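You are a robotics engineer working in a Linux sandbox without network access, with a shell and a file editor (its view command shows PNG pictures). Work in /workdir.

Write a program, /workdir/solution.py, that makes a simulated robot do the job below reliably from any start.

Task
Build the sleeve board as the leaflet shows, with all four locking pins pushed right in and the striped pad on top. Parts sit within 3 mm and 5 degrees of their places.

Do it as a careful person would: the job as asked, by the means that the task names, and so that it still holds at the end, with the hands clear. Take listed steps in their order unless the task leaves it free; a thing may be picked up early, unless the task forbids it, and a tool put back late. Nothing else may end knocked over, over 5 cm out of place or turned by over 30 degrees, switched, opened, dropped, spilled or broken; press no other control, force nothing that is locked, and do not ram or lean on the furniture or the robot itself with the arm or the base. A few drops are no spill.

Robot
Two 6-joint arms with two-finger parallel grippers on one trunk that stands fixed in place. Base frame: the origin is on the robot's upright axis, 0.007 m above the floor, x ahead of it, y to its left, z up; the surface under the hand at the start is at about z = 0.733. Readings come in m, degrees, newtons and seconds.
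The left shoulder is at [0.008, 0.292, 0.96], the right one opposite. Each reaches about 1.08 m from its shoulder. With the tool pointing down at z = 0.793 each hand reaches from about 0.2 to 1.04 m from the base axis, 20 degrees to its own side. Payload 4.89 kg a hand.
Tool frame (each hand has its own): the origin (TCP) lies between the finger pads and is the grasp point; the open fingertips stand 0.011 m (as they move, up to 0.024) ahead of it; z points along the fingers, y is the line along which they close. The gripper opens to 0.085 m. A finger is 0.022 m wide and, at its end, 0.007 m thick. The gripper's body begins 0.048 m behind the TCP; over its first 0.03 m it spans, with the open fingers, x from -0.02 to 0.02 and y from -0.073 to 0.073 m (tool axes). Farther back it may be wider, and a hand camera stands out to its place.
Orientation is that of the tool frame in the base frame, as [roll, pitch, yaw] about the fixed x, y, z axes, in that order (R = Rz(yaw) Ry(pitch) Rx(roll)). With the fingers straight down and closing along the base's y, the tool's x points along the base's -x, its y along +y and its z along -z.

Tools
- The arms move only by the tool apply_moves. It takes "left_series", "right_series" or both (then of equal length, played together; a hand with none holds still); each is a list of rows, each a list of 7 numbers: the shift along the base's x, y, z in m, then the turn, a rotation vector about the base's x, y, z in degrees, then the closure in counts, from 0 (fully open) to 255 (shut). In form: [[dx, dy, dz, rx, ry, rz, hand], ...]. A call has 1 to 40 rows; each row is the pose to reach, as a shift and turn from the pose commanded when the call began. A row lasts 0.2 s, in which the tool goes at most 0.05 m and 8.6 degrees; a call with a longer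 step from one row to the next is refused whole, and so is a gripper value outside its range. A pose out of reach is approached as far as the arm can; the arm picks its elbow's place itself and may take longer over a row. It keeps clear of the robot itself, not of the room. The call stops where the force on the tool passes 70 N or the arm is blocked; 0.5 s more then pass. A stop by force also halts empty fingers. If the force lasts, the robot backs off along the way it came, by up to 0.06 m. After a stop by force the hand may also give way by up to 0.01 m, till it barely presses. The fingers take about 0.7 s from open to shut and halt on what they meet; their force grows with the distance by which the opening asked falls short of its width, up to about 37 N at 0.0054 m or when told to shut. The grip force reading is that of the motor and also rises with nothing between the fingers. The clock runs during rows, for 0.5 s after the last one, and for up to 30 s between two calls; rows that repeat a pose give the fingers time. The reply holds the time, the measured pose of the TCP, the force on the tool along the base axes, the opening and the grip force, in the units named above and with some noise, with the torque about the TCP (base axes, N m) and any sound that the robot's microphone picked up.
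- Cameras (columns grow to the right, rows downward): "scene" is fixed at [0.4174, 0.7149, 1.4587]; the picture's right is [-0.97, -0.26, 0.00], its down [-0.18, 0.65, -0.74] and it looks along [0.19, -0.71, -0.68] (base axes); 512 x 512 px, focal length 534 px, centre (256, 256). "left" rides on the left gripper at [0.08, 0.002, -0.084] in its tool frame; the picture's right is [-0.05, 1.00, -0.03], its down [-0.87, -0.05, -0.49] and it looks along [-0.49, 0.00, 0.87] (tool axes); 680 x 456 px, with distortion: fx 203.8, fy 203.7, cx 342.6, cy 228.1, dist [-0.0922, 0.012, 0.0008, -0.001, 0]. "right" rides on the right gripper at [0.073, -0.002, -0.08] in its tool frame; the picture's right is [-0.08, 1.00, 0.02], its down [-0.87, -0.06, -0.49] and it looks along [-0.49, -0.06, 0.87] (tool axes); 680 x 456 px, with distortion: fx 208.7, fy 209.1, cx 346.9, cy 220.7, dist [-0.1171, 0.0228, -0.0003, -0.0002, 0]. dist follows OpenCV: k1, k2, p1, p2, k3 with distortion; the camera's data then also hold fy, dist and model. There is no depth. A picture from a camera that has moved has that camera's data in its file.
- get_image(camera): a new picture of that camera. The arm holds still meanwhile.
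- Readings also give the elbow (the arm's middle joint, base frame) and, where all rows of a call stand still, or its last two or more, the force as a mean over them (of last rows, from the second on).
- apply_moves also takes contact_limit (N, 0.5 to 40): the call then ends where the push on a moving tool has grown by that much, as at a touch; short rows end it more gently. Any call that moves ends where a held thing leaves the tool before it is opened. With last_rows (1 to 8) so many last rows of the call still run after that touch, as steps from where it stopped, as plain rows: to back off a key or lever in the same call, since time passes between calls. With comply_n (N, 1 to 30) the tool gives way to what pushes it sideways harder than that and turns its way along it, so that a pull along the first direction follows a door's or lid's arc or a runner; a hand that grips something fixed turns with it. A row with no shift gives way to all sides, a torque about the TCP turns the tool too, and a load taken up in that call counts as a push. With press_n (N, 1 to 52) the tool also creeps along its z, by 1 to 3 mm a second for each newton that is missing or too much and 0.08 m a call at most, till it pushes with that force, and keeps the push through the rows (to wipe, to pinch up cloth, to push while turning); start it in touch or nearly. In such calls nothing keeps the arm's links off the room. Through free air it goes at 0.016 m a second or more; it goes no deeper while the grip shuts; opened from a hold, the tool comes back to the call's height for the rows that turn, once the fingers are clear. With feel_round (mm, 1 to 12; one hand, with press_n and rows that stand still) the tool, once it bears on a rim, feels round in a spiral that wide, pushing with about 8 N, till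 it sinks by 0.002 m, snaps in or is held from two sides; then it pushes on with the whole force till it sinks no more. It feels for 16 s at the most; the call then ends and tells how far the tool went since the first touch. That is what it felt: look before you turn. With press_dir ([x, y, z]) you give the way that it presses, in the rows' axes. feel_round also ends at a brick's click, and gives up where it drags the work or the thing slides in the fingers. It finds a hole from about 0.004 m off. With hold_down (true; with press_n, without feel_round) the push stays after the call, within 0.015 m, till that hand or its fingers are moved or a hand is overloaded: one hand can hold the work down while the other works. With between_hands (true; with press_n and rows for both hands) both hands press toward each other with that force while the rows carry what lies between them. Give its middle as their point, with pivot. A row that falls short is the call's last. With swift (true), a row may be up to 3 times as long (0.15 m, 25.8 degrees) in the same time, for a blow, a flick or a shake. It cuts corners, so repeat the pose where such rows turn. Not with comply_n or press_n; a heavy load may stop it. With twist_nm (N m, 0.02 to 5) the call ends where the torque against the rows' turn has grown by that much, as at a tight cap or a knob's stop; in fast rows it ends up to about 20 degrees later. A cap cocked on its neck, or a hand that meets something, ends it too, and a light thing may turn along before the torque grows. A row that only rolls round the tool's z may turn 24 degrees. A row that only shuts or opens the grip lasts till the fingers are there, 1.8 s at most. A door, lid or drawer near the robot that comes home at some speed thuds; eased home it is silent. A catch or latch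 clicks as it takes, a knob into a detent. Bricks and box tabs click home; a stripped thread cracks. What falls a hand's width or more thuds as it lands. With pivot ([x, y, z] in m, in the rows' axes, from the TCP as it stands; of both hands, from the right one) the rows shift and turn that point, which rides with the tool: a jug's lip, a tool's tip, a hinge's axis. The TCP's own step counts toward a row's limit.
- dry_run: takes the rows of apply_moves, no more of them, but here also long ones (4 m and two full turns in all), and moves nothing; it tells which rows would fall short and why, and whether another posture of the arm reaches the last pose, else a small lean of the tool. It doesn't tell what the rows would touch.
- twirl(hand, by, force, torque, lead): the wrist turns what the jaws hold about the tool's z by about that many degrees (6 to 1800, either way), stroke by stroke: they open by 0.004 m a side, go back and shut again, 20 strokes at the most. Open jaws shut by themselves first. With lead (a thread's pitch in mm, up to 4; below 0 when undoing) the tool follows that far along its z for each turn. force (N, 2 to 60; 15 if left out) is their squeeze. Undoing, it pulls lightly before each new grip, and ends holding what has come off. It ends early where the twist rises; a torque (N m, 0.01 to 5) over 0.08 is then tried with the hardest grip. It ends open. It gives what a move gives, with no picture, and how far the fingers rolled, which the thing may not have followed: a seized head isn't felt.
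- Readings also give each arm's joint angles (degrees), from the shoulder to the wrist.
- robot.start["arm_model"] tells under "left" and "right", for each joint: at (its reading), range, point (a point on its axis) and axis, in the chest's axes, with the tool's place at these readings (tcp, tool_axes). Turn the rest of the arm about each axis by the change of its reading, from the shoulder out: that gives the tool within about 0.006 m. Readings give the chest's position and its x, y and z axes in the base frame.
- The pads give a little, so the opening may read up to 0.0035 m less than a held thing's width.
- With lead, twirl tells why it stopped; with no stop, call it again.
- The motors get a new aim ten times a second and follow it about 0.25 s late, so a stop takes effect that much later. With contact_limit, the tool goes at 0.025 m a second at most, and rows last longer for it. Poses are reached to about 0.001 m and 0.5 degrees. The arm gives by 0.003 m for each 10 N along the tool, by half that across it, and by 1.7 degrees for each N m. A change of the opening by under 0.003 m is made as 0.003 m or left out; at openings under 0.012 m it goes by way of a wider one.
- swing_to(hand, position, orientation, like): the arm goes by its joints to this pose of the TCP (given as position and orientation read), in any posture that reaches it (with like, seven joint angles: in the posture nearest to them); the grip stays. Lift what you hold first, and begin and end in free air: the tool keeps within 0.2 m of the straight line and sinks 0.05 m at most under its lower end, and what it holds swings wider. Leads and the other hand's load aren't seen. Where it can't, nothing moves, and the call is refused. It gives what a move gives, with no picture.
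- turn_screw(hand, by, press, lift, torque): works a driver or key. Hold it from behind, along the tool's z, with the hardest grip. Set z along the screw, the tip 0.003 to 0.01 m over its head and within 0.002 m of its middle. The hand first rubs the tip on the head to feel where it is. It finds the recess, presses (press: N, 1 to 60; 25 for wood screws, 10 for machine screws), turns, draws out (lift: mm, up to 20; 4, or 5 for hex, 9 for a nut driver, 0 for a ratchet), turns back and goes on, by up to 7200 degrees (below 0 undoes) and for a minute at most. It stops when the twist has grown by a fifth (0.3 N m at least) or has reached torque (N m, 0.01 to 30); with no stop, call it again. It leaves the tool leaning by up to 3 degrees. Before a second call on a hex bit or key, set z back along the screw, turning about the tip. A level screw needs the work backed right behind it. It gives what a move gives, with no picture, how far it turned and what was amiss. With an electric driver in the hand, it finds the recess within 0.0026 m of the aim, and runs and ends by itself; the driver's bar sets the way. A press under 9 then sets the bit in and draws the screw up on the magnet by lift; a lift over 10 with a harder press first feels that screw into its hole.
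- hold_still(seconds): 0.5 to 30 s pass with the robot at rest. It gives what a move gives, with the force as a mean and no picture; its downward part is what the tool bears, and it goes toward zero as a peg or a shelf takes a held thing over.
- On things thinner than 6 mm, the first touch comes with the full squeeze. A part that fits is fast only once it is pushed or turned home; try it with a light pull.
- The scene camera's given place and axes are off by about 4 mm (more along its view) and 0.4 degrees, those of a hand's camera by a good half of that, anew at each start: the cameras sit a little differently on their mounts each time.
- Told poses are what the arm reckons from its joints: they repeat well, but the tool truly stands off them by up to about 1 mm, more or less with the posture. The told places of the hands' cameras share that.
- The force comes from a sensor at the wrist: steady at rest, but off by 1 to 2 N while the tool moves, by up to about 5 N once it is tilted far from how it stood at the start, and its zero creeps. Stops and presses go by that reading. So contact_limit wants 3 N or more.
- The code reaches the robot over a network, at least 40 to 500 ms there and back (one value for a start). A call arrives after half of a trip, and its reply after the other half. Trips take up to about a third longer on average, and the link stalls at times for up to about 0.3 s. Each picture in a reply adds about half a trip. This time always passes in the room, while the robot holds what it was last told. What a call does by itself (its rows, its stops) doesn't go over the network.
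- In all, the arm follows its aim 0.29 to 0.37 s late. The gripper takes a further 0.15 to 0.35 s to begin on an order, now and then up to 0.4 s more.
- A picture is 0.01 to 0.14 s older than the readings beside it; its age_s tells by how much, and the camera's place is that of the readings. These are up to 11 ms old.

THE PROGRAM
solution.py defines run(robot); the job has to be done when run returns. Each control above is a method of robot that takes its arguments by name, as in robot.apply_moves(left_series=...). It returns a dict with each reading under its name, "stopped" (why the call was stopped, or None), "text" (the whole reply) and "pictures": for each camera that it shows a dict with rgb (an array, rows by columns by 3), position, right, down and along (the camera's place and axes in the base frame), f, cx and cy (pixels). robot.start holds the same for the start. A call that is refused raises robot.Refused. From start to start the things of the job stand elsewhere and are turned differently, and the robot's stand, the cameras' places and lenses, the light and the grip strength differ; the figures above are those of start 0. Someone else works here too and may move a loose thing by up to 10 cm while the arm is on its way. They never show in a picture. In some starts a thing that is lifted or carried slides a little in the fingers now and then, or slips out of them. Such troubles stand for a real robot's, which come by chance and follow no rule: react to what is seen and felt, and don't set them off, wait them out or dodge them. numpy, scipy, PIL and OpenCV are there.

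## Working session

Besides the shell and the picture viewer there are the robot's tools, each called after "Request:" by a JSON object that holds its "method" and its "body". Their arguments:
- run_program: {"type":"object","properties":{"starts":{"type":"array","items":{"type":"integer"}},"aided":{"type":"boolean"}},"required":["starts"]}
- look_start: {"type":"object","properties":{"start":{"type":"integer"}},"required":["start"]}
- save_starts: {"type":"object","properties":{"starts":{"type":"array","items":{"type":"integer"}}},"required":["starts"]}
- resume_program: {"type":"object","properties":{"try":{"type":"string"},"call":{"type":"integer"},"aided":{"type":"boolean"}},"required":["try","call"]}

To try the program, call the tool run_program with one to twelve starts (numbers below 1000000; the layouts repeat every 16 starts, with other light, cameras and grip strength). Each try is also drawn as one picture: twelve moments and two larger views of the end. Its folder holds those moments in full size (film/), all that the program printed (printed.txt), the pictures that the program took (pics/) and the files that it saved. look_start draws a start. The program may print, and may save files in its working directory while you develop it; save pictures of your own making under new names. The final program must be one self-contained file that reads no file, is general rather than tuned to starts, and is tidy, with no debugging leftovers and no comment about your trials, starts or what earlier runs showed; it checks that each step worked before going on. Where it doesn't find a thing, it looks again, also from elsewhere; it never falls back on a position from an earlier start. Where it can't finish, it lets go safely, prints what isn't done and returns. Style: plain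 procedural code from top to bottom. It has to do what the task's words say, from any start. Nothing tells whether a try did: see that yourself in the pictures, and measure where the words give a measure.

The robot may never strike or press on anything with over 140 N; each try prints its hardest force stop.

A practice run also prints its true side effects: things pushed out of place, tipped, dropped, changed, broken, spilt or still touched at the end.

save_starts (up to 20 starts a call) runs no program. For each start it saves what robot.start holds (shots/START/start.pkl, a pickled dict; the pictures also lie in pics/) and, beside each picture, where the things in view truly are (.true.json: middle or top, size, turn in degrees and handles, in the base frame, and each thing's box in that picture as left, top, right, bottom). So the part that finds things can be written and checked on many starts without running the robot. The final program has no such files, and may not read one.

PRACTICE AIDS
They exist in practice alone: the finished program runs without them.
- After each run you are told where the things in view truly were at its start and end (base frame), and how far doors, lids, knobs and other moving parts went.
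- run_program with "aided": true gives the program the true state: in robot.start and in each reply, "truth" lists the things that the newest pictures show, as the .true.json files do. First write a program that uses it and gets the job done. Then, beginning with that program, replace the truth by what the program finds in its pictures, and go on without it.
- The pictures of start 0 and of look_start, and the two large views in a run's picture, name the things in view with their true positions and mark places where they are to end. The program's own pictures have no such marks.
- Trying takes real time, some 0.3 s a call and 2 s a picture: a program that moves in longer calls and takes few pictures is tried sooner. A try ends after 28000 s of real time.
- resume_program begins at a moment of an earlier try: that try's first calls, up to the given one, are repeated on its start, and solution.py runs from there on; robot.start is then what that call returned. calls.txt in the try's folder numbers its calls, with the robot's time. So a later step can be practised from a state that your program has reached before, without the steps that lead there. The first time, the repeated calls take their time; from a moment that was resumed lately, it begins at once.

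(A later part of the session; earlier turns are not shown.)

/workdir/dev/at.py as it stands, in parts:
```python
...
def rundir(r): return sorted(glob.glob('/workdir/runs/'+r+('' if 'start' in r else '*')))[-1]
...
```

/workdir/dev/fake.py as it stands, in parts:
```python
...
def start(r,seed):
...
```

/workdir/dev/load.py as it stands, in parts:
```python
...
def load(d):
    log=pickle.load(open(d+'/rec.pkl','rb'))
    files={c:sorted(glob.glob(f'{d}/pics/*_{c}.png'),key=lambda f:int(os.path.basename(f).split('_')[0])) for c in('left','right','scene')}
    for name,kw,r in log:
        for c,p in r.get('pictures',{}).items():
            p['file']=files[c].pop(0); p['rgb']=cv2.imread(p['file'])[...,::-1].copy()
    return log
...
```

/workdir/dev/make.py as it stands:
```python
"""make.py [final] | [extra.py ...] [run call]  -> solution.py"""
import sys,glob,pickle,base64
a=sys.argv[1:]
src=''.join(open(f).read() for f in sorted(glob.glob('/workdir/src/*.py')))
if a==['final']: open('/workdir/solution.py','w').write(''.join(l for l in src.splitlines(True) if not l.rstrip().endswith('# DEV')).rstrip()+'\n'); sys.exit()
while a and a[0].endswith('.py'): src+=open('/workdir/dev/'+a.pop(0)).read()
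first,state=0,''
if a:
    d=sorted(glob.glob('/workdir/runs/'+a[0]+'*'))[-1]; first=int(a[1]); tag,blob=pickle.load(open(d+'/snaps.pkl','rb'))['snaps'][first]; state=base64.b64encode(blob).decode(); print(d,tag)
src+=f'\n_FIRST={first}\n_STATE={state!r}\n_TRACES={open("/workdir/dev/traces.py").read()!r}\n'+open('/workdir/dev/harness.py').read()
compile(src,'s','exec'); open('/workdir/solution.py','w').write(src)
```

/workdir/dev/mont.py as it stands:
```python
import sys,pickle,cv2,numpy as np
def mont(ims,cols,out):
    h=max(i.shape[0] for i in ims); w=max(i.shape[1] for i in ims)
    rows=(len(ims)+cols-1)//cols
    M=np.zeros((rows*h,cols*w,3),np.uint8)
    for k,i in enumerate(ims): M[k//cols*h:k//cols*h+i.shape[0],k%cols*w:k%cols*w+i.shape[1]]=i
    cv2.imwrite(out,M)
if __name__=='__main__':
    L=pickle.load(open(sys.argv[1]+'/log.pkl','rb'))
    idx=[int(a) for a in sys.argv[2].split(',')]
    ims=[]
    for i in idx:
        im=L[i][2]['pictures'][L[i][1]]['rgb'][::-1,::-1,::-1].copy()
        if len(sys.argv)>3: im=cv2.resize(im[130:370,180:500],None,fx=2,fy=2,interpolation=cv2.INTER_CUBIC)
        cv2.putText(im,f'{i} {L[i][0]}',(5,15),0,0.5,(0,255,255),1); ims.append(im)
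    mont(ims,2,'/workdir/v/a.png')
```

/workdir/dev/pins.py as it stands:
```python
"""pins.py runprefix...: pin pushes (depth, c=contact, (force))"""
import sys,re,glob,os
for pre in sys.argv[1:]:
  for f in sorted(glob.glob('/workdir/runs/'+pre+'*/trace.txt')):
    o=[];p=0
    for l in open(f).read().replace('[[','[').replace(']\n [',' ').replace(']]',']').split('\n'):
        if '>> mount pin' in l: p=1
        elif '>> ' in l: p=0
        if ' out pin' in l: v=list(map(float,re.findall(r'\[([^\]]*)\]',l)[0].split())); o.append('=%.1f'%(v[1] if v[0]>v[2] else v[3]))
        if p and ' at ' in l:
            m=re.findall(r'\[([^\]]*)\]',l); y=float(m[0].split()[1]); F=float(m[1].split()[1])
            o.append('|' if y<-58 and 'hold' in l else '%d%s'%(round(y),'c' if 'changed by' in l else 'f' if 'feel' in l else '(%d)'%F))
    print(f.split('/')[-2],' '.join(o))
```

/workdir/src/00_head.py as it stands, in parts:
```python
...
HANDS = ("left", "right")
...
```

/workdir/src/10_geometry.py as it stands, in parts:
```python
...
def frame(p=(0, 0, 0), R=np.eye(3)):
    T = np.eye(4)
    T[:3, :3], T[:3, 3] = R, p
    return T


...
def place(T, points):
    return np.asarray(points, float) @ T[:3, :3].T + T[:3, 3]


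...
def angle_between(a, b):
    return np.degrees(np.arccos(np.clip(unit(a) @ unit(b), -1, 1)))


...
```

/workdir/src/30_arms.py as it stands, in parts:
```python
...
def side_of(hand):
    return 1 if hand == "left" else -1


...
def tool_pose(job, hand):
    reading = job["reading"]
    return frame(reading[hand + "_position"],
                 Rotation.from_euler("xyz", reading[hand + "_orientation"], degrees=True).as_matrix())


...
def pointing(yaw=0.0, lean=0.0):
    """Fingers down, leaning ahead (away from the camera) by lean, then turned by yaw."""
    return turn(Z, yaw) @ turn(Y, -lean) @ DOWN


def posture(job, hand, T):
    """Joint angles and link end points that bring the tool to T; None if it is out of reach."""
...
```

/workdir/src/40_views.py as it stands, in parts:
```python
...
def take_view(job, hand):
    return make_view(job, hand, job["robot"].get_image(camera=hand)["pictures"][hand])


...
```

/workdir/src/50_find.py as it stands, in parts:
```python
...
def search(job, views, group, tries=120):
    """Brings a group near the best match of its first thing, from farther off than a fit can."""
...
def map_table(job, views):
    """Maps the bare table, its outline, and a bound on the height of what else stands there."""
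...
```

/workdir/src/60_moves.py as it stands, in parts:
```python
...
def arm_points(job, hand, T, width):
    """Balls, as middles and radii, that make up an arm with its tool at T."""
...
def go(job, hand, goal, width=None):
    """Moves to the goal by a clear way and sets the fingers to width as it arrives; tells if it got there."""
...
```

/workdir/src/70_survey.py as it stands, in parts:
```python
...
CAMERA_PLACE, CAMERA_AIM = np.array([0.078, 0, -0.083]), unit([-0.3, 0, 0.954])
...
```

Request:
{"method": "run_program", "body": {"starts": [144,145,148,149], "aided": true}}

```text
start 144: the program ran to its end; ended at 780 s after 274 calls; force stops 0; side effects: none; picture: runs/032_start144/film.png
truly, at the start (base frame, m): base board middle [0.633, -0.068, 0.745], turned -87.0 degrees; straight post middle [0.519, 0.053, 0.799], turned 129.0 degrees; knee post middle [0.565, 0.291, 0.793], turned -90.0 degrees; arm board middle [0.751, -0.066, 0.743], turned -93.0 degrees; locking pin middle [0.745, -0.351, 0.751], turned -99.0 degrees; locking pin middle [0.736, -0.403, 0.751], turned -99.0 degrees; locking pin middle [0.728, -0.456, 0.751], turned -99.0 degrees; locking pin middle [0.72, -0.509, 0.751], turned -99.0 degrees; dowel middle [0.54, -0.095, 0.747], turned 176.0 degrees; dowel middle [0.497, -0.272, 0.747], turned 139.0 degrees; striped pad middle [0.863, -0.101, 0.743], turned -87.0 degrees; pin rest middle [0.733, -0.43, 0.743], turned -99.0 degrees; post holder middle [0.764, 0.281, 0.746], turned -97.0 degrees
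truly, at the end (base frame, m): base board middle [0.633, -0.066, 0.745], turned -87.0 degrees; straight post middle [0.623, 0.088, 0.803], turned 93.0 degrees; knee post middle [0.631, -0.041, 0.803], turned -87.0 degrees; arm board middle [0.632, -0.067, 0.859], turned -87.0 degrees; locking pin middle [0.597, 0.086, 0.747], turned -87.0 degrees; locking pin middle [0.614, 0.088, 0.859], turned -87.0 degrees; locking pin middle [0.621, -0.003, 0.858], turned -86.0 degrees; locking pin middle [0.602, -0.004, 0.746], turned -86.0 degrees; striped pad middle [0.631, -0.066, 0.88], turned -87.0 degrees
the sleeve board is built
real 905 s, cpu 137 s

start 145: the program ran to its end; ended at 756 s after 286 calls; force stops 0; side effects: none; picture: runs/032_start145/film.png
truly, at the start (base frame, m): base board middle [0.473, 0.058, 0.761], turned -106.0 degrees; straight post middle [0.452, 0.304, 0.809], turned -112.0 degrees; knee post middle [0.814, 0.333, 0.765], turned -107.0 degrees; arm board middle [0.682, 0.036, 0.759], turned -96.0 degrees; locking pin middle [0.412, -0.221, 0.766], turned -63.0 degrees; locking pin middle [0.433, -0.264, 0.766], turned -63.0 degrees; locking pin middle [0.455, -0.307, 0.766], turned -63.0 degrees; locking pin middle [0.477, -0.35, 0.766], turned -63.0 degrees; dowel middle [0.673, -0.302, 0.762], turned 60.0 degrees; dowel middle [0.618, -0.228, 0.762], turned 172.0 degrees; striped pad middle [0.614, 0.116, 0.759], turned -94.0 degrees; tape measure middle [0.882, -0.463, 0.783], turned -131.0 degrees; pin rest middle [0.445, -0.285, 0.759], turned -63.0 degrees; sleeve board leaflet middle [0.874, 0.004, 0.876], turned -99.0 degrees; post holder middle [0.581, 0.484, 0.762], turned -107.0 degrees
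truly, at the end (base frame, m): base board middle [0.474, 0.057, 0.761], turned -106.0 degrees; straight post middle [0.514, 0.192, 0.813], turned -106.0 degrees; knee post middle [0.481, 0.08, 0.813], turned -107.0 degrees; arm board middle [0.474, 0.058, 0.863], turned -107.0 degrees; locking pin middle [0.49, 0.199, 0.763], turned -106.0 degrees; locking pin middle [0.484, 0.115, 0.864], turned -106.0 degrees; locking pin middle [0.506, 0.194, 0.863], turned -106.0 degrees; locking pin middle [0.467, 0.12, 0.762], turned -106.0 degrees; striped pad middle [0.474, 0.058, 0.883], turned -107.0 degrees; pin rest middle [0.445, -0.286, 0.759], turned -64.0 degrees; post holder middle [0.581, 0.484, 0.762], turned -107.0 degrees
the sleeve board is built
real 920 s, cpu 135 s

start 148: the program ran to its end; ended at 1065 s after 377 calls; force stops 0; side effects: pressed on workroom shelf with the arm or base; picture: runs/032_start148/film.png
truly, at the start (base frame, m): base board middle [0.751, 0.05, 0.749], turned -87.0 degrees; straight post middle [0.653, 0.352, 0.799], turned 9.0 degrees; knee post middle [0.945, 0.523, 0.793], turned 98.0 degrees; arm board middle [0.865, 0.078, 0.747], turned -92.0 degrees; locking pin middle [0.768, -0.201, 0.754], turned -127.0 degrees; locking pin middle [0.737, -0.241, 0.754], turned -127.0 degrees; locking pin middle [0.707, -0.28, 0.754], turned -127.0 degrees; locking pin middle [0.677, -0.32, 0.754], turned -127.0 degrees; dowel middle [0.863, -0.283, 0.75], turned 173.0 degrees; dowel middle [0.806, -0.434, 0.75], turned -40.0 degrees; striped pad middle [0.985, -0.051, 0.747], turned -79.0 degrees; pin rest middle [0.723, -0.261, 0.747], turned -127.0 degrees
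truly, at the end (base frame, m): base board middle [0.749, 0.052, 0.749], turned -88.0 degrees; straight post middle [0.744, 0.197, 0.803], turned -89.0 degrees; knee post middle [0.748, 0.076, 0.803], turned -89.0 degrees; arm board middle [0.748, 0.053, 0.855], turned -89.0 degrees; locking pin middle [0.719, 0.196, 0.751], turned -88.0 degrees; locking pin middle [0.722, 0.111, 0.75], turned -87.0 degrees; locking pin middle [0.739, 0.112, 0.855], turned -88.0 degrees; locking pin middle [0.735, 0.197, 0.855], turned -88.0 degrees; striped pad middle [0.748, 0.053, 0.875], turned -89.0 degrees
dowel 2 slipped out of the fingers
the sleeve board is built
real 1170 s, cpu 176 s

start 149: the program ran to its end; ended at 826 s after 310 calls; force stops 0; side effects: none; picture: runs/032_start149/film.png
truly, at the start (base frame, m): base board middle [0.407, 0.06, 0.749], turned -92.0 degrees; straight post middle [0.335, 0.337, 0.797], turned 104.0 degrees; knee post middle [0.584, 0.325, 0.753], turned 58.0 degrees; arm board middle [0.528, 0.076, 0.748], turned -89.0 degrees; locking pin middle [0.49, -0.24, 0.754], turned -43.0 degrees; locking pin middle [0.525, -0.272, 0.754], turned -43.0 degrees; locking pin middle [0.56, -0.304, 0.754], turned -43.0 degrees; locking pin middle [0.596, -0.337, 0.754], turned -43.0 degrees; dowel middle [0.326, -0.224, 0.75], turned -9.0 degrees; dowel middle [0.297, 0.027, 0.75], turned 27.0 degrees; striped pad middle [0.616, 0.045, 0.748], turned -84.0 degrees; pin rest middle [0.543, -0.287, 0.748], turned -43.0 degrees; sleeve board leaflet middle [0.805, 0.114, 0.874], turned -88.0 degrees; tape measure middle [0.905, -0.414, 0.774], turned -72.0 degrees
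truly, at the end (base frame, m): base board middle [0.408, 0.061, 0.749], turned -92.0 degrees; straight post middle [0.414, 0.2, 0.801], turned 87.0 degrees; knee post middle [0.409, 0.085, 0.801], turned -93.0 degrees; arm board middle [0.408, 0.062, 0.851], turned -93.0 degrees; locking pin middle [0.387, 0.12, 0.751], turned -92.0 degrees; locking pin middle [0.406, 0.2, 0.851], turned -92.0 degrees; locking pin middle [0.39, 0.201, 0.751], turned -92.0 degrees; locking pin middle [0.404, 0.119, 0.85], turned -92.0 degrees; striped pad middle [0.407, 0.062, 0.87], turned -93.0 degrees; post holder middle [0.48, 0.444, 0.75], turned -106.0 degrees; pin rest middle [0.544, -0.286, 0.748], turned -42.0 degrees
knee isn't where it was
the fingers missed knee
the sleeve board is built
real 1022 s, cpu 216 s
```

```bash
cd /workdir/dev; export OPENBLAS_NUM_THREADS=1; for s in 148 149; do echo == $s; ./tr 032_start$s | grep -E "SETB|FORCED|found|move|refreshed"; done; python3 pins.py 032; python3 - <<'E'
from at import *
d=rundir('032_start148'); L=pickle.load(open(d+'/rec.pkl','rb')); S=pickle.load(open(d+'/snaps.pkl','rb')); job=pickle.loads(zlib.decompress(S['snaps'][min(S['snaps'])][1])); print(job['bounds'])
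prev=None
for i,(n,k,r) in enumerate(L):
    if n!='apply_moves': continue
    h=[x for x in k if x.endswith('series')][0][:-7]; job['reading']=r; T=tool_pose(job,h); p,rad=arm_points(job,h,T,.05)
    st=r.get('stopped') or ''
    ymax=(p[:,1]+rad).max(); ymin=(p[:,1]-rad).min(); xmax=(p[:,0]+rad).max()
    if ymax>.62 or ymin<-.62 or xmax>1.08 or 'blocked' in st or 'out of reach' in r['text']: print(i,r['clock'],h,T[:3,3],'y %.2f %.2f x %.2f'%(ymin,ymax,xmax),r[h+'_force'],st[-60:])
E
```

```text
== 148
264 SETBACK dowel 2 slipped out of the fingers
271 found dowel 2 3 [ 861.3 -262.3 743.1] [-57.3 -0. 0. ]
271 move dowel 2 right [ 0.7 -0. 0.7] [ 880. -270. 750.1]
322 move pad left [ 0.7 0. -0.7] [920. 47.3 737.1]
== 149
59 move knee left [ 0. -0.9 -0.5] [594.4 309.1 799.5]
62 SETBACK knee isn't where it was
68 found knee 3 [607. 315.2 753. ] [-0. 57.3 0. ]
68 move knee left [ 0. -0.9 -0.5] [620. 308.3 799.5]
75 SETBACK the fingers missed knee
81 found pad 3 [611.2 43. 747.3] [ 0. 0. 57.3]
81 refreshed pad [ 2.5 -1.3 0. ] [ 0. -0. 0.5]
81 found knee 3 [607. 315.2 753. ] [ 0. 57.3 0. ]
81 move knee left [ 0. -0.9 0.5] [314.4 429.1 799.5]
032_start144 | -1c -1c =-0.4 | -1c -1c =0.2 | -1c =0.3 | -1c =0.0
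032_start145 | -1c =0.0 | -1c =-1.2 | 0c =0.5 | 0c =0.8
032_start148 | 2c =-0.2 | -46c 3c =-0.4 | 1c =0.6 | -53c -47c 3c =0.2
032_start149 | 1c =-0.2 | 1c =-1.4 | 2c =-0.0 | 1c =0.1
(array([-0.5 , -0.65,  0.  ]), array([1.32, 0.81, 0.87]))
14 26.0 right [ 0.39 -0.41  1.05] y -0.55 -0.16 x 0.45 [-0.5, 0.5, -0.2] mething outside); the commanded pose is now the measured one
26 76.0 right [ 0.38 -0.42  1.05] y -0.56 -0.15 x 0.45 [0.0, 0.1, 0.4] mething outside); the commanded pose is now the measured one
55 171.7 right [ 0.39 -0.41  1.04] y -0.55 -0.16 x 0.45 [-0.9, -0.2, -0.7] mething outside); the commanded pose is now the measured one
83 254.0 left [0.8  0.28 0.92] y 0.21 0.47 x 0.87 [-0.2, -0.3, 0.2] 
84 258.8 right [ 0.39 -0.34  1.03] y -0.51 -0.19 x 0.45 [-0.7, 0.1, -1.1] mething outside); the commanded pose is now the measured one
87 268.9 left [0.95 0.52 0.88] y 0.23 0.72 x 1.00 [-0.9, 0.3, 0.6] 
89 272.3 left [0.95 0.51 0.86] y 0.23 0.72 x 1.00 [-0.3, 0.4, 0.4] 
90 274.8 left [0.95 0.51 0.84] y 0.23 0.72 x 1.00 [-0.1, 0.9, 0.6] 
91 276.8 left [0.95 0.51 0.84] y 0.23 0.72 x 1.00 [0.2, 1.0, 0.4] 
92 279.3 left [0.95 0.51 0.87] y 0.23 0.72 x 1.00 [-0.8, 0.6, -3.4] 
98 302.6 right [ 0.4  -0.36  1.03] y -0.53 -0.18 x 0.46 [-0.5, 0.2, -0.6] mething outside); the commanded pose is now the measured one
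110 331.6 right [ 0.4  -0.36  1.03] y -0.53 -0.18 x 0.46 [-0.6, 0.0, -0.4] mething outside); the commanded pose is now the measured one
158 463.6 right [ 0.39 -0.38  1.02] y -0.54 -0.17 x 0.46 [-0.3, 0.1, 0.1] mething outside); the commanded pose is now the measured one
184 534.6 left [0.66 0.31 0.97] y 0.23 0.63 x 0.71 [-1.6, 2.4, 0.7] 
242 694.2 right [ 0.39 -0.39  1.04] y -0.54 -0.17 x 0.45 [-0.5, -0.1, 0.1] mething outside); the commanded pose is now the measured one
246 704.2 right [ 0.38 -0.42  1.05] y -0.56 -0.15 x 0.45 [-0.6, -0.4, 0.3] mething outside); the commanded pose is now the measured one
250 716.9 right [ 0.38 -0.42  1.05] y -0.56 -0.15 x 0.44 [-0.5, -0.4, 0.2] mething outside); the commanded pose is now the measured one
337 960.0 right [ 0.4  -0.39  1.03] y -0.54 -0.17 x 0.46 [-0.7, 0.2, 0.3] mething outside); the commanded pose is now the measured one
358 1017.5 right [ 0.41 -0.37  1.04] y -0.53 -0.18 x 0.46 [-1.2, 0.0, 0.0] mething outside); the commanded pose is now the measured one
366 1036.8 right [ 0.38 -0.42  1.05] y -0.56 -0.15 x 0.45 [-1.0, -0.1, 0.3] mething outside); the commanded pose is now the measured one
376 1062.0 right [ 0.38 -0.42  1.05] y -0.56 -0.15 x 0.45 [-0.3, 0.3, 0.1] mething outside); the commanded pose is now the measured one
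```

View /workdir/runs/032_start148/film.png

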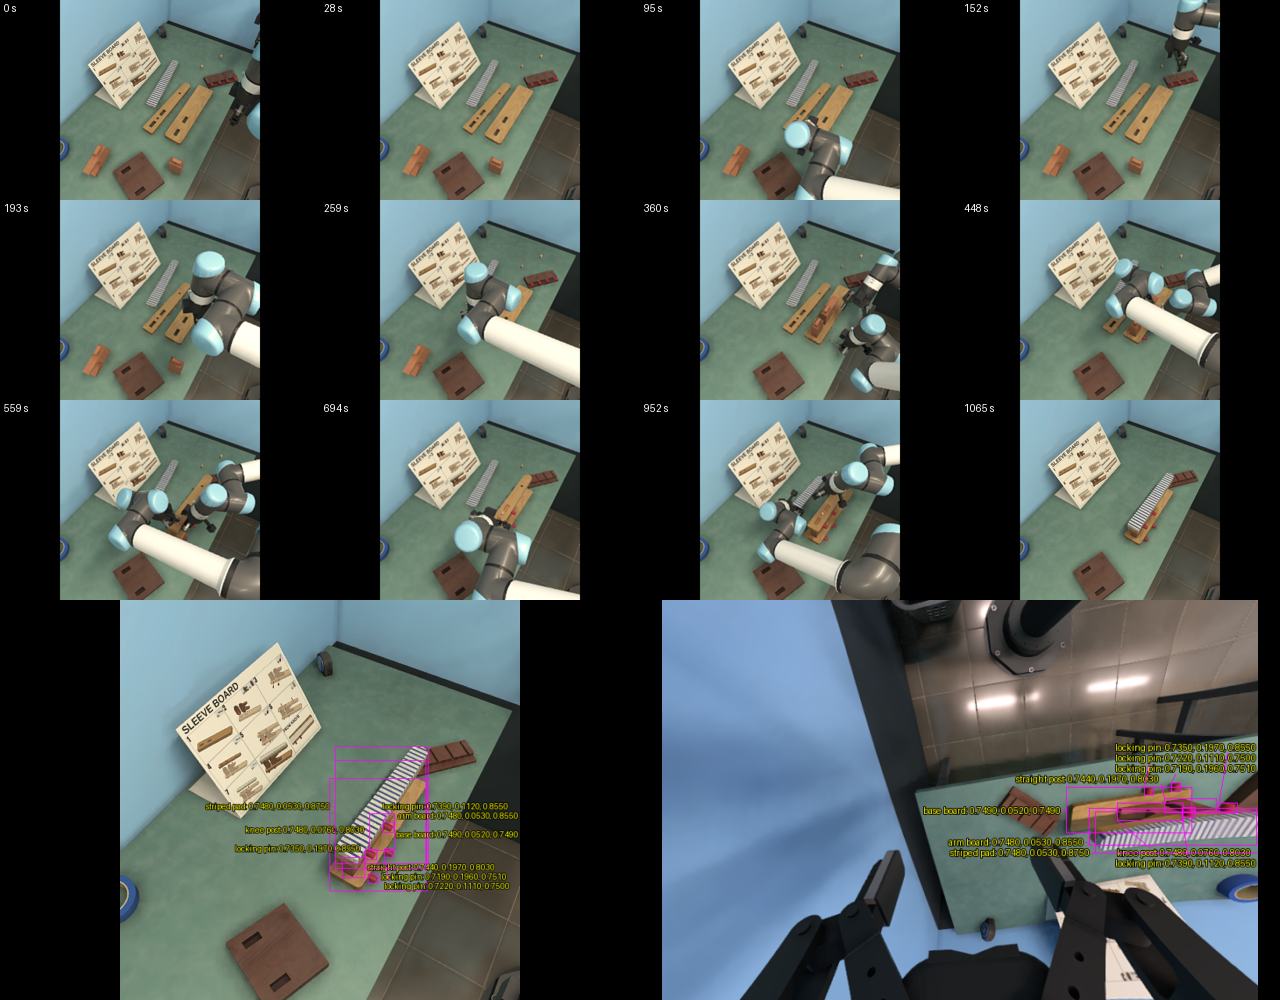

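```bash
cd /workdir/dev; export OPENBLAS_NUM_THREADS=1; python3 - <<'E'
from at import *
np.set_printoptions(precision=3)
d=rundir('032_start148'); L=pickle.load(open(d+'/rec.pkl','rb')); S=pickle.load(open(d+'/snaps.pkl','rb')); job=pickle.loads(zlib.decompress(S['snaps'][min(S['snaps'])][1])); print(job['shoulder'])
for i,(n,k,r) in enumerate(L):
    if 'outside' in (r.get('stopped') or ''):
        job['reading']=r; print(i,r['right_position'],r['right_elbow'],r['right_joint angles'],posture(job,'right',tool_pose(job,'right'))[1][0,1],posture(job,'right',tool_pose(job,'right'))[1][1,0]); t=r['stopped']
print(t)
for d in sorted(glob.glob('/workdir/runs/*/rec.pkl')):
    L=pickle.load(open(d,'rb')); R=[x[2] for x in L if 'left_elbow' in x[2]]
    b=[(i,x[2]['stopped'][:30]) for i,x in enumerate(L) if 'outside' in (x[2].get('stopped') or '')]
    if b or 'start4/' in d or 'start2/' in d or 'start66/' in d: print(d[14:-8],len(b),b[:2],min(r['left_elbow'][0] for r in R),min(r['right_elbow'][0] for r in R))
E
python3 - <<'E'
import pickle,glob,numpy as np
rows=[]
for f in glob.glob('/workdir/shots/*/start.pkl'):
    s=pickle.load(open(f,'rb')); rows.append((int(f.split('/')[-2])%16,s['left_elbow'],s['right_elbow'],s['left_position'],s['right_position']))
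seen=set()
for r in sorted(rows):
    if r[0] not in seen: seen.add(r[0]); print(r[0],*[np.round(x,2) for x in r[1:]])
E
```

```text
{'left': array([0.06, 0.42, 0.96]), 'right': array([ 0.06, -0.42,  0.96])}
14 [0.387, -0.4115, 1.0472] [-0.1141, -0.3379, 1.3391] [-23.1, -26.8, 0.0, 124.2, 97.5, 89.5, -23.2] [-0.064 -0.222  1.339] [-0.116 -0.345  1.339]
26 [0.384, -0.4233, 1.0541] [-0.115, -0.33, 1.3369] [-25.1, -27.5, 0.0, 123.5, 96.3, 89.8, -25.2] [-0.061 -0.215  1.337] [-0.118 -0.337  1.337]
55 [0.3863, -0.4142, 1.0442] [-0.1132, -0.337, 1.3388] [-23.4, -26.8, 0.0, 124.5, 97.8, 89.6, -25.5] [-0.062 -0.221  1.339] [-0.116 -0.344  1.339]
84 [0.3935, -0.3439, 1.0322] [-0.1293, -0.3761, 1.3379] [-11.0, -27.2, 0.0, 128.1, 106.3, 88.9, -11.0] [-0.105 -0.251  1.338] [-0.13  -0.383  1.338]
98 [0.4049, -0.3623, 1.0272] [-0.1179, -0.366, 1.342] [-14.7, -26.0, 0.0, 128.2, 107.6, 87.8, -17.2] [-0.086 -0.243  1.342] [-0.12  -0.373  1.342]
110 [0.3999, -0.3644, 1.0281] [-0.1191, -0.3649, 1.341] [-15.1, -26.2, 0.0, 127.9, 105.9, 88.0, -15.4] [-0.086 -0.242  1.341] [-0.121 -0.371  1.341]
158 [0.3945, -0.3826, 1.0217] [-0.1122, -0.3581, 1.3441] [-17.7, -25.4, 0.0, 127.6, 103.7, 89.2, -17.8] [-0.073 -0.237  1.344] [-0.114 -0.364  1.344]
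242 [0.3878, -0.3925, 1.0366] [-0.1159, -0.3499, 1.3412] [-19.7, -26.4, 0.0, 125.6, 99.6, 89.5, -19.7] [-0.073 -0.23   1.341] [-0.118 -0.356  1.341]
246 [0.3837, -0.4231, 1.0533] [-0.1142, -0.331, 1.3369] [-25.0, -27.4, 0.0, 123.6, 96.3, 90.0, -25.2] [-0.06  -0.216  1.338] [-0.117 -0.337  1.338]
250 [0.3758, -0.4238, 1.0469] [-0.122, -0.3229, 1.3319] [-26.0, -29.0, 0.0, 125.3, 96.7, 89.8, -26.2] [-0.066 -0.21   1.332] [-0.125 -0.33   1.332]
337 [0.3959, -0.3896, 1.0348] [-0.1149, -0.3521, 1.3423] [-19.2, -26.1, 0.0, 126.2, 102.1, 88.8, -18.0] [-0.073 -0.232  1.342] [-0.117 -0.358  1.342]
358 [0.4065, -0.3703, 1.0357] [-0.1189, -0.361, 1.3411] [-16.2, -26.2, 0.0, 127.1, 106.1, 87.5, -20.8] [-0.083 -0.239  1.341] [-0.12  -0.368  1.341]
366 [0.3835, -0.4233, 1.0547] [-0.1159, -0.3302, 1.336] [-25.1, -27.7, 0.0, 123.6, 96.3, 89.9, -25.1] [-0.062 -0.215  1.337] [-0.119 -0.336  1.337]
376 [0.3834, -0.4232, 1.0538] [-0.114, -0.331, 1.3369] [-25.1, -27.4, 0.0, 123.4, 96.0, 90.0, -25.0] [-0.06  -0.216  1.338] [-0.117 -0.337  1.338]
stopped in row 7 (right hand): the arm was blocked (forearm on something outside); the commanded pose is now the measured one
006_start2 1 [(20, 'stopped in row 10 (right hand)')] -0.1001 -0.0982
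006_start4 2 [(1, 'stopped in row 9 (right hand):'), (20, 'stopped in row 10 (right hand)')] -0.1011 -0.102
018_start2 0 [] -0.1529 -0.1521
018_start5 3 [(29, 'stopped in row 2 (right hand):'), (30, 'stopped in row 2 (right hand):')] -0.1521 -0.2133
019_start2 0 [] -0.1369 -0.1361
019_start4 6 [(10, 'stopped in row 10 (right hand)'), (20, 'stopped in row 7 (right hand):')] -0.137 -0.12
023_start1 3 [(33, 'stopped in row 2 (right hand):'), (155, 'stopped in row 4 (right hand):')] -0.15 -0.171
023_start4 10 [(12, 'stopped in row 9 (right hand):'), (24, 'stopped in row 7 (right hand):')] -0.1361 -0.1301
023_start5 1 [(33, 'stopped in row 3 (right hand):')] -0.166 -0.198
027_start42 1 [(287, 'stopped in row 2 (right hand):')] -0.1371 -0.21
027_start66 0 [] -0.1361 -0.137
032_start145 3 [(35, 'stopped in row 3 (right hand):'), (142, 'stopped in row 3 (right hand):')] -0.1362 -0.1702
032_start148 14 [(14, 'stopped in row 8 (right hand):'), (26, 'stopped in row 7 (right hand):')] -0.1361 -0.1293
0 [0.13 0.39 1.38] [ 0.01 -0.41  1.38] [0.55 0.11 1.05] [ 0.5  -0.32  1.05]
1 [0.09 0.4  1.38] [ 0.19 -0.43  1.36] [0.54 0.17 1.08] [ 0.69 -0.38  1.03]
2 [0.12 0.39 1.38] [ 0.11 -0.42  1.38] [0.55 0.13 1.07] [ 0.59 -0.33  1.02]
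3 [0.11 0.4  1.38] [ 0.07 -0.41  1.38] [0.57 0.19 1.09] [ 0.55 -0.38  1.  ]
4 [0.11 0.41 1.38] [ 0.09 -0.41  1.38] [0.56 0.23 1.01] [ 0.55 -0.26  1.01]
5 [0.08 0.41 1.38] [ 0.16 -0.42  1.37] [0.53 0.2  1.06] [ 0.66 -0.32  1.07]
6 [0.15 0.4  1.38] [ 0.03 -0.41  1.38] [0.61 0.23 1.06] [ 0.52 -0.36  1.04]
7 [0.08 0.41 1.38] [ 0.17 -0.42  1.37] [0.53 0.19 1.07] [ 0.65 -0.29  1.02]
8 [0.07 0.41 1.38] [ 0.07 -0.41  1.39] [0.53 0.19 1.06] [ 0.52 -0.2   1.05]
9 [0.13 0.39 1.38] [-0.01 -0.39  1.38] [0.55 0.12 1.08] [ 0.49 -0.4   1.05]
10 [0.11 0.4  1.38] [ 0.03 -0.42  1.38] [0.54 0.14 1.08] [ 0.51 -0.24  1.1 ]
11 [0.13 0.39 1.38] [ 0.03 -0.4   1.38] [0.55 0.13 1.03] [ 0.52 -0.45  1.02]
12 [0.13 0.37 1.38] [ 0.09 -0.42  1.38] [ 0.47 -0.    1.1 ] [ 0.58 -0.48  1.03]
13 [0.11 0.4  1.38] [ 0.16 -0.43  1.37] [0.54 0.14 1.1 ] [ 0.67 -0.38  1.08]
14 [0.12 0.39 1.38] [ 0.12 -0.43  1.38] [0.54 0.13 1.04] [ 0.62 -0.43  1.08]
15 [0.13 0.39 1.38] [ 0.09 -0.42  1.38] [0.55 0.11 1.08] [ 0.57 -0.37  1.  ]
```

```bash
cd /workdir/dev; export OPENBLAS_NUM_THREADS=1; cat > blocked.py <<'E'
"""blocked.py PREFIX: arm-blocked events and rows that fell short"""
import pickle,glob,sys,re,numpy as np
for d in sorted(glob.glob('/workdir/runs/'+sys.argv[1]+'*/rec.pkl')):
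    L=pickle.load(open(d,'rb')); n=0
    for i,(nm,k,r) in enumerate(L):
        st=r.get('stopped') or ''; m=re.search(r'out of reach.*\((row.*?);',r.get('text',''))
        if 'blocked' in st or (m and len(sys.argv)>2):
            h=[x for x in k if x.endswith('series')][0][:-7]; n+=1
            if n<4: print(d[14:-8],i,h,(re.search(r'blocked \((.*?)\)',st) or m or [st,st])[1],np.round(r[h+'_position'],2),'elbow',np.round(r[h+'_elbow'],2),np.round(r[h+'_joint angles']).astype(int),list(k)[1:])
E
python3 blocked.py 0
```

```text
006_start2 1 right stopped in row 8 (right hand): the arm was blocked; the commanded pose is now the measured one [ 0.38 -0.48  1.06] elbow [-0.1  -0.3   1.34] [-36 -28   0 124  96  89 -36] []
006_start2 20 right forearm on something outside [ 0.36 -0.49  1.05] elbow [-0.1  -0.28  1.33] [-39 -30   0 125  95  90 -43] []
006_start4 1 right forearm on something outside [ 0.38 -0.46  1.06] elbow [-0.1  -0.31  1.34] [-32 -27   0 122  95  89 -32] []
006_start4 20 right forearm on something outside [ 0.38 -0.49  1.06] elbow [-0.09 -0.3   1.34] [-36 -26   0 122  96  91 -44] []
018_start5 28 right stopped in row 6 (right hand): the arm was blocked; the commanded pose is now the measured one [ 0.32 -0.29  1.  ] elbow [-0.21 -0.41  1.29] [  0 -40   0 140 112  90   0] []
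018_start5 29 right forearm on something outside [ 0.32 -0.29  1.  ] elbow [-0.21 -0.41  1.29] [  0 -40   0 140 112  91   1] []
018_start5 30 right forearm on something outside [ 0.32 -0.29  1.  ] elbow [-0.21 -0.42  1.29] [  0 -40   0 141 113  91   1] []
019_start4 10 right forearm on something outside [ 0.39 -0.42  1.05] elbow [-0.11 -0.34  1.34] [-24 -27   0 124  98  90 -27] []
019_start4 20 right forearm on something outside [ 0.38 -0.42  1.05] elbow [-0.11 -0.33  1.34] [-25 -27   0 124  96  90 -25] []
019_start4 61 right forearm on something outside [ 0.4  -0.36  1.03] elbow [-0.12 -0.36  1.34] [-15 -26   0 128 106  88 -19] []
020_start1 32 right stopped in row 4 (right hand): the arm was blocked; the commanded pose is now the measured one [ 0.36 -0.36  1.02] elbow [-0.17 -0.35  1.31] [-15 -34   0 133 104  89 -15] []
020_start1 33 right stopped in row 2 (right hand): the arm was blocked; the commanded pose is now the measured one [ 0.36 -0.35  1.03] elbow [-0.16 -0.36  1.32] [-14 -33   0 131 104  89 -13] []
023_start1 32 right stopped in row 4 (right hand): the arm was blocked; the commanded pose is now the measured one [ 0.36 -0.36  1.02] elbow [-0.17 -0.35  1.31] [-16 -35   0 133 103  89 -16] []
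023_start1 33 right forearm on something outside [ 0.36 -0.35  1.03] elbow [-0.16 -0.36  1.32] [-14 -33   0 131 103  89 -14] []
023_start1 154 right stopped in row 4 (right hand): the arm was blocked; the commanded pose is now the measured one [ 0.37 -0.35  1.05] elbow [-0.16 -0.36  1.32] [-13 -33   0 129 103  88 -16] []
023_start4 12 right forearm on something outside [ 0.39 -0.41  1.05] elbow [-0.11 -0.34  1.34] [-23 -27   0 124  98  89 -24] []
023_start4 24 right forearm on something outside [ 0.38 -0.42  1.04] elbow [-0.12 -0.33  1.33] [-26 -29   0 126  97  90 -26] []
023_start4 53 right forearm on something outside [ 0.39 -0.41  1.04] elbow [-0.11 -0.34  1.34] [-23 -26   0 125  98  89 -26] []
023_start5 32 right stopped in row 6 (right hand): the arm was blocked; the commanded pose is now the measured one [ 0.33 -0.27  0.99] elbow [-0.19 -0.43  1.3 ] [  4 -36   0 141 117  91   4] []
023_start5 33 right forearm on something outside [ 0.33 -0.26  0.99] elbow [-0.19 -0.44  1.3 ] [  6 -36   0 141 118  92   6] []
023_start5 142 right stopped in row 6 (right hand): the arm was blocked; the commanded pose is now the measured one [ 0.35 -0.26  1.02] elbow [-0.19 -0.43  1.3 ] [  4 -37   0 139 120  87 -12] []
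024_start26 219 right stopped in row 6 (right hand): the arm was blocked; the commanded pose is now the measured one [ 0.34 -0.28  1.03] elbow [-0.21 -0.4   1.29] [ -3 -40   0 136 111  87 -16] []
027_start26 155 right stopped in row 6 (right hand): the arm was blocked; the commanded pose is now the measured one [ 0.35 -0.28  1.04] elbow [-0.2  -0.41  1.3 ] [ -1 -37   0 135 113  87 -14] []
027_start26 268 right stopped in row 6 (right hand): the arm was blocked; the commanded pose is now the measured one [ 0.35 -0.28  1.04] elbow [-0.2 -0.4  1.3] [ -2 -38   0 134 112  87 -15] []
027_start42 145 right stopped in row 6 (right hand): the arm was blocked; the commanded pose is now the measured one [ 0.35 -0.28  1.04] elbow [-0.2 -0.4  1.3] [ -3 -38   0 135 112  86 -15] []
027_start42 280 right stopped in row 6 (right hand): the arm was blocked; the commanded pose is now the measured one [ 0.34 -0.29  1.04] elbow [-0.21 -0.4   1.29] [ -3 -40   0 136 110  86 -16] []
027_start42 286 right stopped in row 6 (right hand): the arm was blocked; the commanded pose is now the measured one [ 0.34 -0.29  1.04] elbow [-0.21 -0.4   1.29] [ -2 -39   0 135 109  89  -8] []
032_start145 34 right stopped in row 4 (right hand): the arm was blocked; the commanded pose is now the measured one [ 0.36 -0.36  1.02] elbow [-0.17 -0.35  1.31] [-15 -34   0 133 104  89 -15] []
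032_start145 35 right forearm on something outside [ 0.36 -0.35  1.03] elbow [-0.16 -0.36  1.32] [-13 -33   0 131 104  89 -13] []
032_start145 141 right stopped in row 4 (right hand): the arm was blocked; the commanded pose is now the measured one [ 0.36 -0.35  1.04] elbow [-0.17 -0.36  1.31] [-14 -34   0 130 103  88 -17] []
032_start148 14 right forearm on something outside [ 0.39 -0.41  1.05] elbow [-0.11 -0.34  1.34] [-23 -27   0 124  98  90 -23] []
032_start148 26 right forearm on something outside [ 0.38 -0.42  1.05] elbow [-0.12 -0.33  1.34] [-25 -28   0 124  96  90 -25] []
032_start148 55 right forearm on something outside [ 0.39 -0.41  1.04] elbow [-0.11 -0.34  1.34] [-23 -27   0 124  98  90 -26] []
032_start149 34 right stopped in row 7 (right hand): the arm was blocked; the commanded pose is now the measured one [ 0.33 -0.27  0.99] elbow [-0.19 -0.43  1.3 ] [  5 -36   0 140 117  92   5] []
032_start149 35 right stopped in row 2 (right hand): the arm was blocked; the commanded pose is now the measured one [ 0.33 -0.27  0.99] elbow [-0.19 -0.44  1.3 ] [  6 -36   0 140 118  92   6] []
032_start149 165 right stopped in row 7 (right hand): the arm was blocked; the commanded pose is now the measured one [ 0.35 -0.26  1.02] elbow [-0.2  -0.42  1.3 ] [  3 -37   0 139 120  86 -13] []
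```

```bash
cd /workdir/dev; export OPENBLAS_NUM_THREADS=1; python3 - <<'E'
import pickle,glob,numpy as np,cv2
from mont import mont
F=[.44,.3,.55,.52,.57,.25,.51,.43,.42,.43,.22,.39,.38,.42,.5,.45]
out=[]
for f in glob.glob('/workdir/shots/*/start.pkl'):
    s=pickle.load(open(f,'rb')); n=int(f.split('/')[-2])
    for cam,p in s['pictures'].items():
        q=np.array([p['right'],p['down'],p['along']])@(np.array([F[n%16]-.55,-.55,1.28])-p['position'])
        if q[2]>0:
            u,v=q[:2]/q[2]*p['f']+(p['cx'],p['cy']); out.append((max(abs(u-256),abs(v-256)),n,cam,u,v,p['rgb']))
out.sort(key=lambda o:o[0]); print([(round(o[0]),o[1],o[2]) for o in out[:6]])
E
```

```text
[(310, 12, 'scene'), (318, 14, 'scene'), (350, 3038, 'scene'), (361, 27, 'scene'), (373, 5003, 'scene'), (417, 3036, 'scene')]
```

```bash
cd /workdir/dev; cat > exp7.py <<'E'


def survey(job):
    job.update(things={}, tints={}, bare=False); views = [take_view(job, hand) for hand in HANDS]; map_table(job, views); job["clutter"] *= 0
    for hand in HANDS:
        s = side_of(hand)
        print(go(job, hand, frame((0.58, s * 0.32, 1.1), pointing())))
    for hand in HANDS:
        s = side_of(hand)
        for yaw, lean in ((0, 70), (s * 115, 60)):
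            print(go(job, hand, frame((0.62 if yaw == 0 else 0.5, s * 0.40, 1.2), pointing(yaw, lean)))); take_view(job, hand)
    raise RuntimeError('done')
E
python3 make.py exp7.py
```

```text
(no output)
```

Request:
{"method": "run_program", "body": {"starts": [148,149], "aided": true}}

```text
start 148: the program crashed; ended at 21 s after 12 calls; force stops 0; side effects: none; picture: runs/033_start148/film.png
truly, at the start (base frame, m): base board middle [0.751, 0.05, 0.749], turned -87.0 degrees; straight post middle [0.653, 0.352, 0.799], turned 9.0 degrees; knee post middle [0.945, 0.523, 0.793], turned 98.0 degrees; arm board middle [0.865, 0.078, 0.747], turned -92.0 degrees; locking pin middle [0.768, -0.201, 0.754], turned -127.0 degrees; locking pin middle [0.737, -0.241, 0.754], turned -127.0 degrees; locking pin middle [0.707, -0.28, 0.754], turned -127.0 degrees; locking pin middle [0.677, -0.32, 0.754], turned -127.0 degrees; dowel middle [0.863, -0.283, 0.75], turned 173.0 degrees; dowel middle [0.806, -0.434, 0.75], turned -40.0 degrees; striped pad middle [0.985, -0.051, 0.747], turned -79.0 degrees; pin rest middle [0.723, -0.261, 0.747], turned -127.0 degrees
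truly, at the end (base frame, m): base board middle [0.751, 0.05, 0.749], turned -87.0 degrees; straight post middle [0.653, 0.352, 0.799], turned 9.0 degrees; knee post middle [0.945, 0.523, 0.793], turned 98.0 degrees; arm board middle [0.865, 0.078, 0.747], turned -92.0 degrees; locking pin middle [0.768, -0.201, 0.754], turned -127.0 degrees; locking pin middle [0.737, -0.241, 0.754], turned -127.0 degrees; locking pin middle [0.707, -0.28, 0.754], turned -127.0 degrees; locking pin middle [0.677, -0.32, 0.754], turned -127.0 degrees; dowel middle [0.863, -0.283, 0.75], turned 173.0 degrees; dowel middle [0.806, -0.434, 0.75], turned -40.0 degrees; striped pad middle [0.985, -0.051, 0.747], turned -79.0 degrees
True
True
True
False
True
False
real 15 s, cpu 1 s
Traceback (most recent call last):
  File "solution.py", line 2167, in run
    _run(rec)
    ~~~~^^^^^
  File "solution.py", line 2097, in run
    if any(attempt(job, survey) for _ in range(2)):
       ~~~^^^^^^^^^^^^^^^^^^^^^^^^^^^^^^^^^^^^^^^^
  File "solution.py", line 2097, in <genexpr>
    if any(attempt(job, survey) for _ in range(2)):
           ~~~~~~~^^^^^^^^^^^^^
  File "solution.py", line 2058, in attempt
    return step(job, *arguments)
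  File "solution.py", line 2115, in survey
    raise RuntimeError('done')
RuntimeError: done

start 149: the program crashed; ended at 17 s after 12 calls; force stops 0; side effects: none; picture: runs/033_start149/film.png
truly, at the start (base frame, m): base board middle [0.407, 0.06, 0.749], turned -92.0 degrees; straight post middle [0.335, 0.337, 0.797], turned 104.0 degrees; knee post middle [0.584, 0.325, 0.753], turned 58.0 degrees; arm board middle [0.528, 0.076, 0.748], turned -89.0 degrees; locking pin middle [0.49, -0.24, 0.754], turned -43.0 degrees; locking pin middle [0.525, -0.272, 0.754], turned -43.0 degrees; locking pin middle [0.56, -0.304, 0.754], turned -43.0 degrees; locking pin middle [0.596, -0.337, 0.754], turned -43.0 degrees; dowel middle [0.326, -0.224, 0.75], turned -9.0 degrees; dowel middle [0.297, 0.027, 0.75], turned 27.0 degrees; striped pad middle [0.616, 0.045, 0.748], turned -84.0 degrees; pin rest middle [0.543, -0.287, 0.748], turned -43.0 degrees; sleeve board leaflet middle [0.805, 0.114, 0.874], turned -88.0 degrees; tape measure middle [0.905, -0.414, 0.774], turned -72.0 degrees
truly, at the end (base frame, m): base board middle [0.407, 0.06, 0.749], turned -92.0 degrees; straight post middle [0.335, 0.337, 0.797], turned 104.0 degrees; knee post middle [0.584, 0.325, 0.753], turned 58.0 degrees; arm board middle [0.528, 0.076, 0.748], turned -89.0 degrees; locking pin middle [0.49, -0.24, 0.754], turned -43.0 degrees; locking pin middle [0.525, -0.272, 0.754], turned -43.0 degrees; locking pin middle [0.56, -0.304, 0.754], turned -43.0 degrees; dowel middle [0.326, -0.224, 0.75], turned -9.0 degrees; dowel middle [0.297, 0.027, 0.75], turned 27.0 degrees; striped pad middle [0.616, 0.045, 0.748], turned -84.0 degrees
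True
True
True
False
True
False
real 13 s, cpu 2 s
Traceback (most recent call last):
  File "solution.py", line 2167, in run
    _run(rec)
    ~~~~^^^^^
  File "solution.py", line 2097, in run
    if any(attempt(job, survey) for _ in range(2)):
       ~~~^^^^^^^^^^^^^^^^^^^^^^^^^^^^^^^^^^^^^^^^
  File "solution.py", line 2097, in <genexpr>
    if any(attempt(job, survey) for _ in range(2)):
           ~~~~~~~^^^^^^^^^^^^^
  File "solution.py", line 2058, in attempt
    return step(job, *arguments)
  File "solution.py", line 2115, in survey
    raise RuntimeError('done')
RuntimeError: done
```

```bash
cd /workdir/dev; cat > exp7.py <<'E'


def survey(job):
    job.update(things={}, tints={}, bare=False); views = [take_view(job, hand) for hand in HANDS]; map_table(job, views); job["clutter"] *= 0
    for hand in HANDS:
        s = side_of(hand)
        go(job, hand, frame((0.58, s * 0.36, 1.1), pointing()))
    for hand in HANDS:
        s = side_of(hand); opts = []
        for y, z, yaw, lean in itertools.product((.1, .2, .3), (1.2, 1.3, 1.4), range(0, 360, 15), range(0, 91, 15)):
            T = frame((0.52, s * y, z), pointing(yaw, lean)); P = posture(job, hand, T)
            if P and P[1][1, 0, 0] > 0: opts.append((angle_between(T[:3, :3] @ (-.49, 0, .87), np.array([-.1, s * .6, 1.28]) - place(T, CAMERA_PLACE)), T))
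        for a, T in sorted(opts, key=lambda o: o[0])[:30]:
            if go(job, hand, T): break
        take_view(job, hand); print(a); go(job, hand, frame((0.58, s * 0.36, 1.1), pointing()))
    return True
def build(job): pass
def withdraw(job): return True
E
python3 make.py exp7.py
```

```text
(no output)
```

Request:
{"method": "run_program", "body": {"starts": [148], "aided": true}}

```text
start 148: the program ran to its end; ended at 31 s after 10 calls; force stops 0; side effects: none; picture: runs/034_start148/film.png
truly, at the start (base frame, m): base board middle [0.751, 0.05, 0.749], turned -87.0 degrees; straight post middle [0.653, 0.352, 0.799], turned 9.0 degrees; knee post middle [0.945, 0.523, 0.793], turned 98.0 degrees; arm board middle [0.865, 0.078, 0.747], turned -92.0 degrees; locking pin middle [0.768, -0.201, 0.754], turned -127.0 degrees; locking pin middle [0.737, -0.241, 0.754], turned -127.0 degrees; locking pin middle [0.707, -0.28, 0.754], turned -127.0 degrees; locking pin middle [0.677, -0.32, 0.754], turned -127.0 degrees; dowel middle [0.863, -0.283, 0.75], turned 173.0 degrees; dowel middle [0.806, -0.434, 0.75], turned -40.0 degrees; striped pad middle [0.985, -0.051, 0.747], turned -79.0 degrees; pin rest middle [0.723, -0.261, 0.747], turned -127.0 degrees
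truly, at the end (base frame, m): base board middle [0.751, 0.05, 0.749], turned -87.0 degrees; straight post middle [0.653, 0.352, 0.799], turned 9.0 degrees; knee post middle [0.945, 0.523, 0.793], turned 98.0 degrees; arm board middle [0.865, 0.078, 0.747], turned -92.0 degrees; locking pin middle [0.768, -0.201, 0.754], turned -127.0 degrees; locking pin middle [0.737, -0.241, 0.754], turned -127.0 degrees; locking pin middle [0.707, -0.28, 0.754], turned -127.0 degrees; locking pin middle [0.677, -0.32, 0.754], turned -127.0 degrees; dowel middle [0.863, -0.283, 0.75], turned 173.0 degrees; dowel middle [0.806, -0.434, 0.75], turned -40.0 degrees; striped pad middle [0.985, -0.051, 0.747], turned -79.0 degrees; pin rest middle [0.723, -0.261, 0.747], turned -127.0 degrees; post holder middle [0.766, 0.47, 0.75], turned -108.0 degrees
8.922100451234694
8.922100451234737
not done, or not seen to be home: post, knee, pin 1, pin 2, arm, pin 3, pin 4, dowel 1, dowel 2, pad
real 18 s, cpu 2 s
```

```bash
cd /workdir/dev; ls ../runs/034_start148/pics ../runs/033_start148/pics | grep png | tr '\n' ' '; python3 - <<'E'
import cv2,glob
from mont import mont
a=sorted(glob.glob('/workdir/runs/034_start148/pics/*.png'))[-2:]; b=sorted(glob.glob('/workdir/runs/033_start148/pics/*.png'))[-4:]
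print(a,b)
mont([cv2.imread(f) for f in a+[b[0],b[2]]],2,'/workdir/v/a.png')
E
```

```text
000_left.png 000_right.png 000_scene.png 001_left.png 002_right.png 007_left.png 010_left.png 012_right.png 015_right.png 000_left.png 000_right.png 000_scene.png 001_left.png 002_right.png 008_left.png 013_right.png ['/workdir/runs/034_start148/pics/008_left.png', '/workdir/runs/034_start148/pics/013_right.png'] ['/workdir/runs/033_start148/pics/007_left.png', '/workdir/runs/033_start148/pics/010_left.png', '/workdir/runs/033_start148/pics/012_right.png', '/workdir/runs/033_start148/pics/015_right.png']
```

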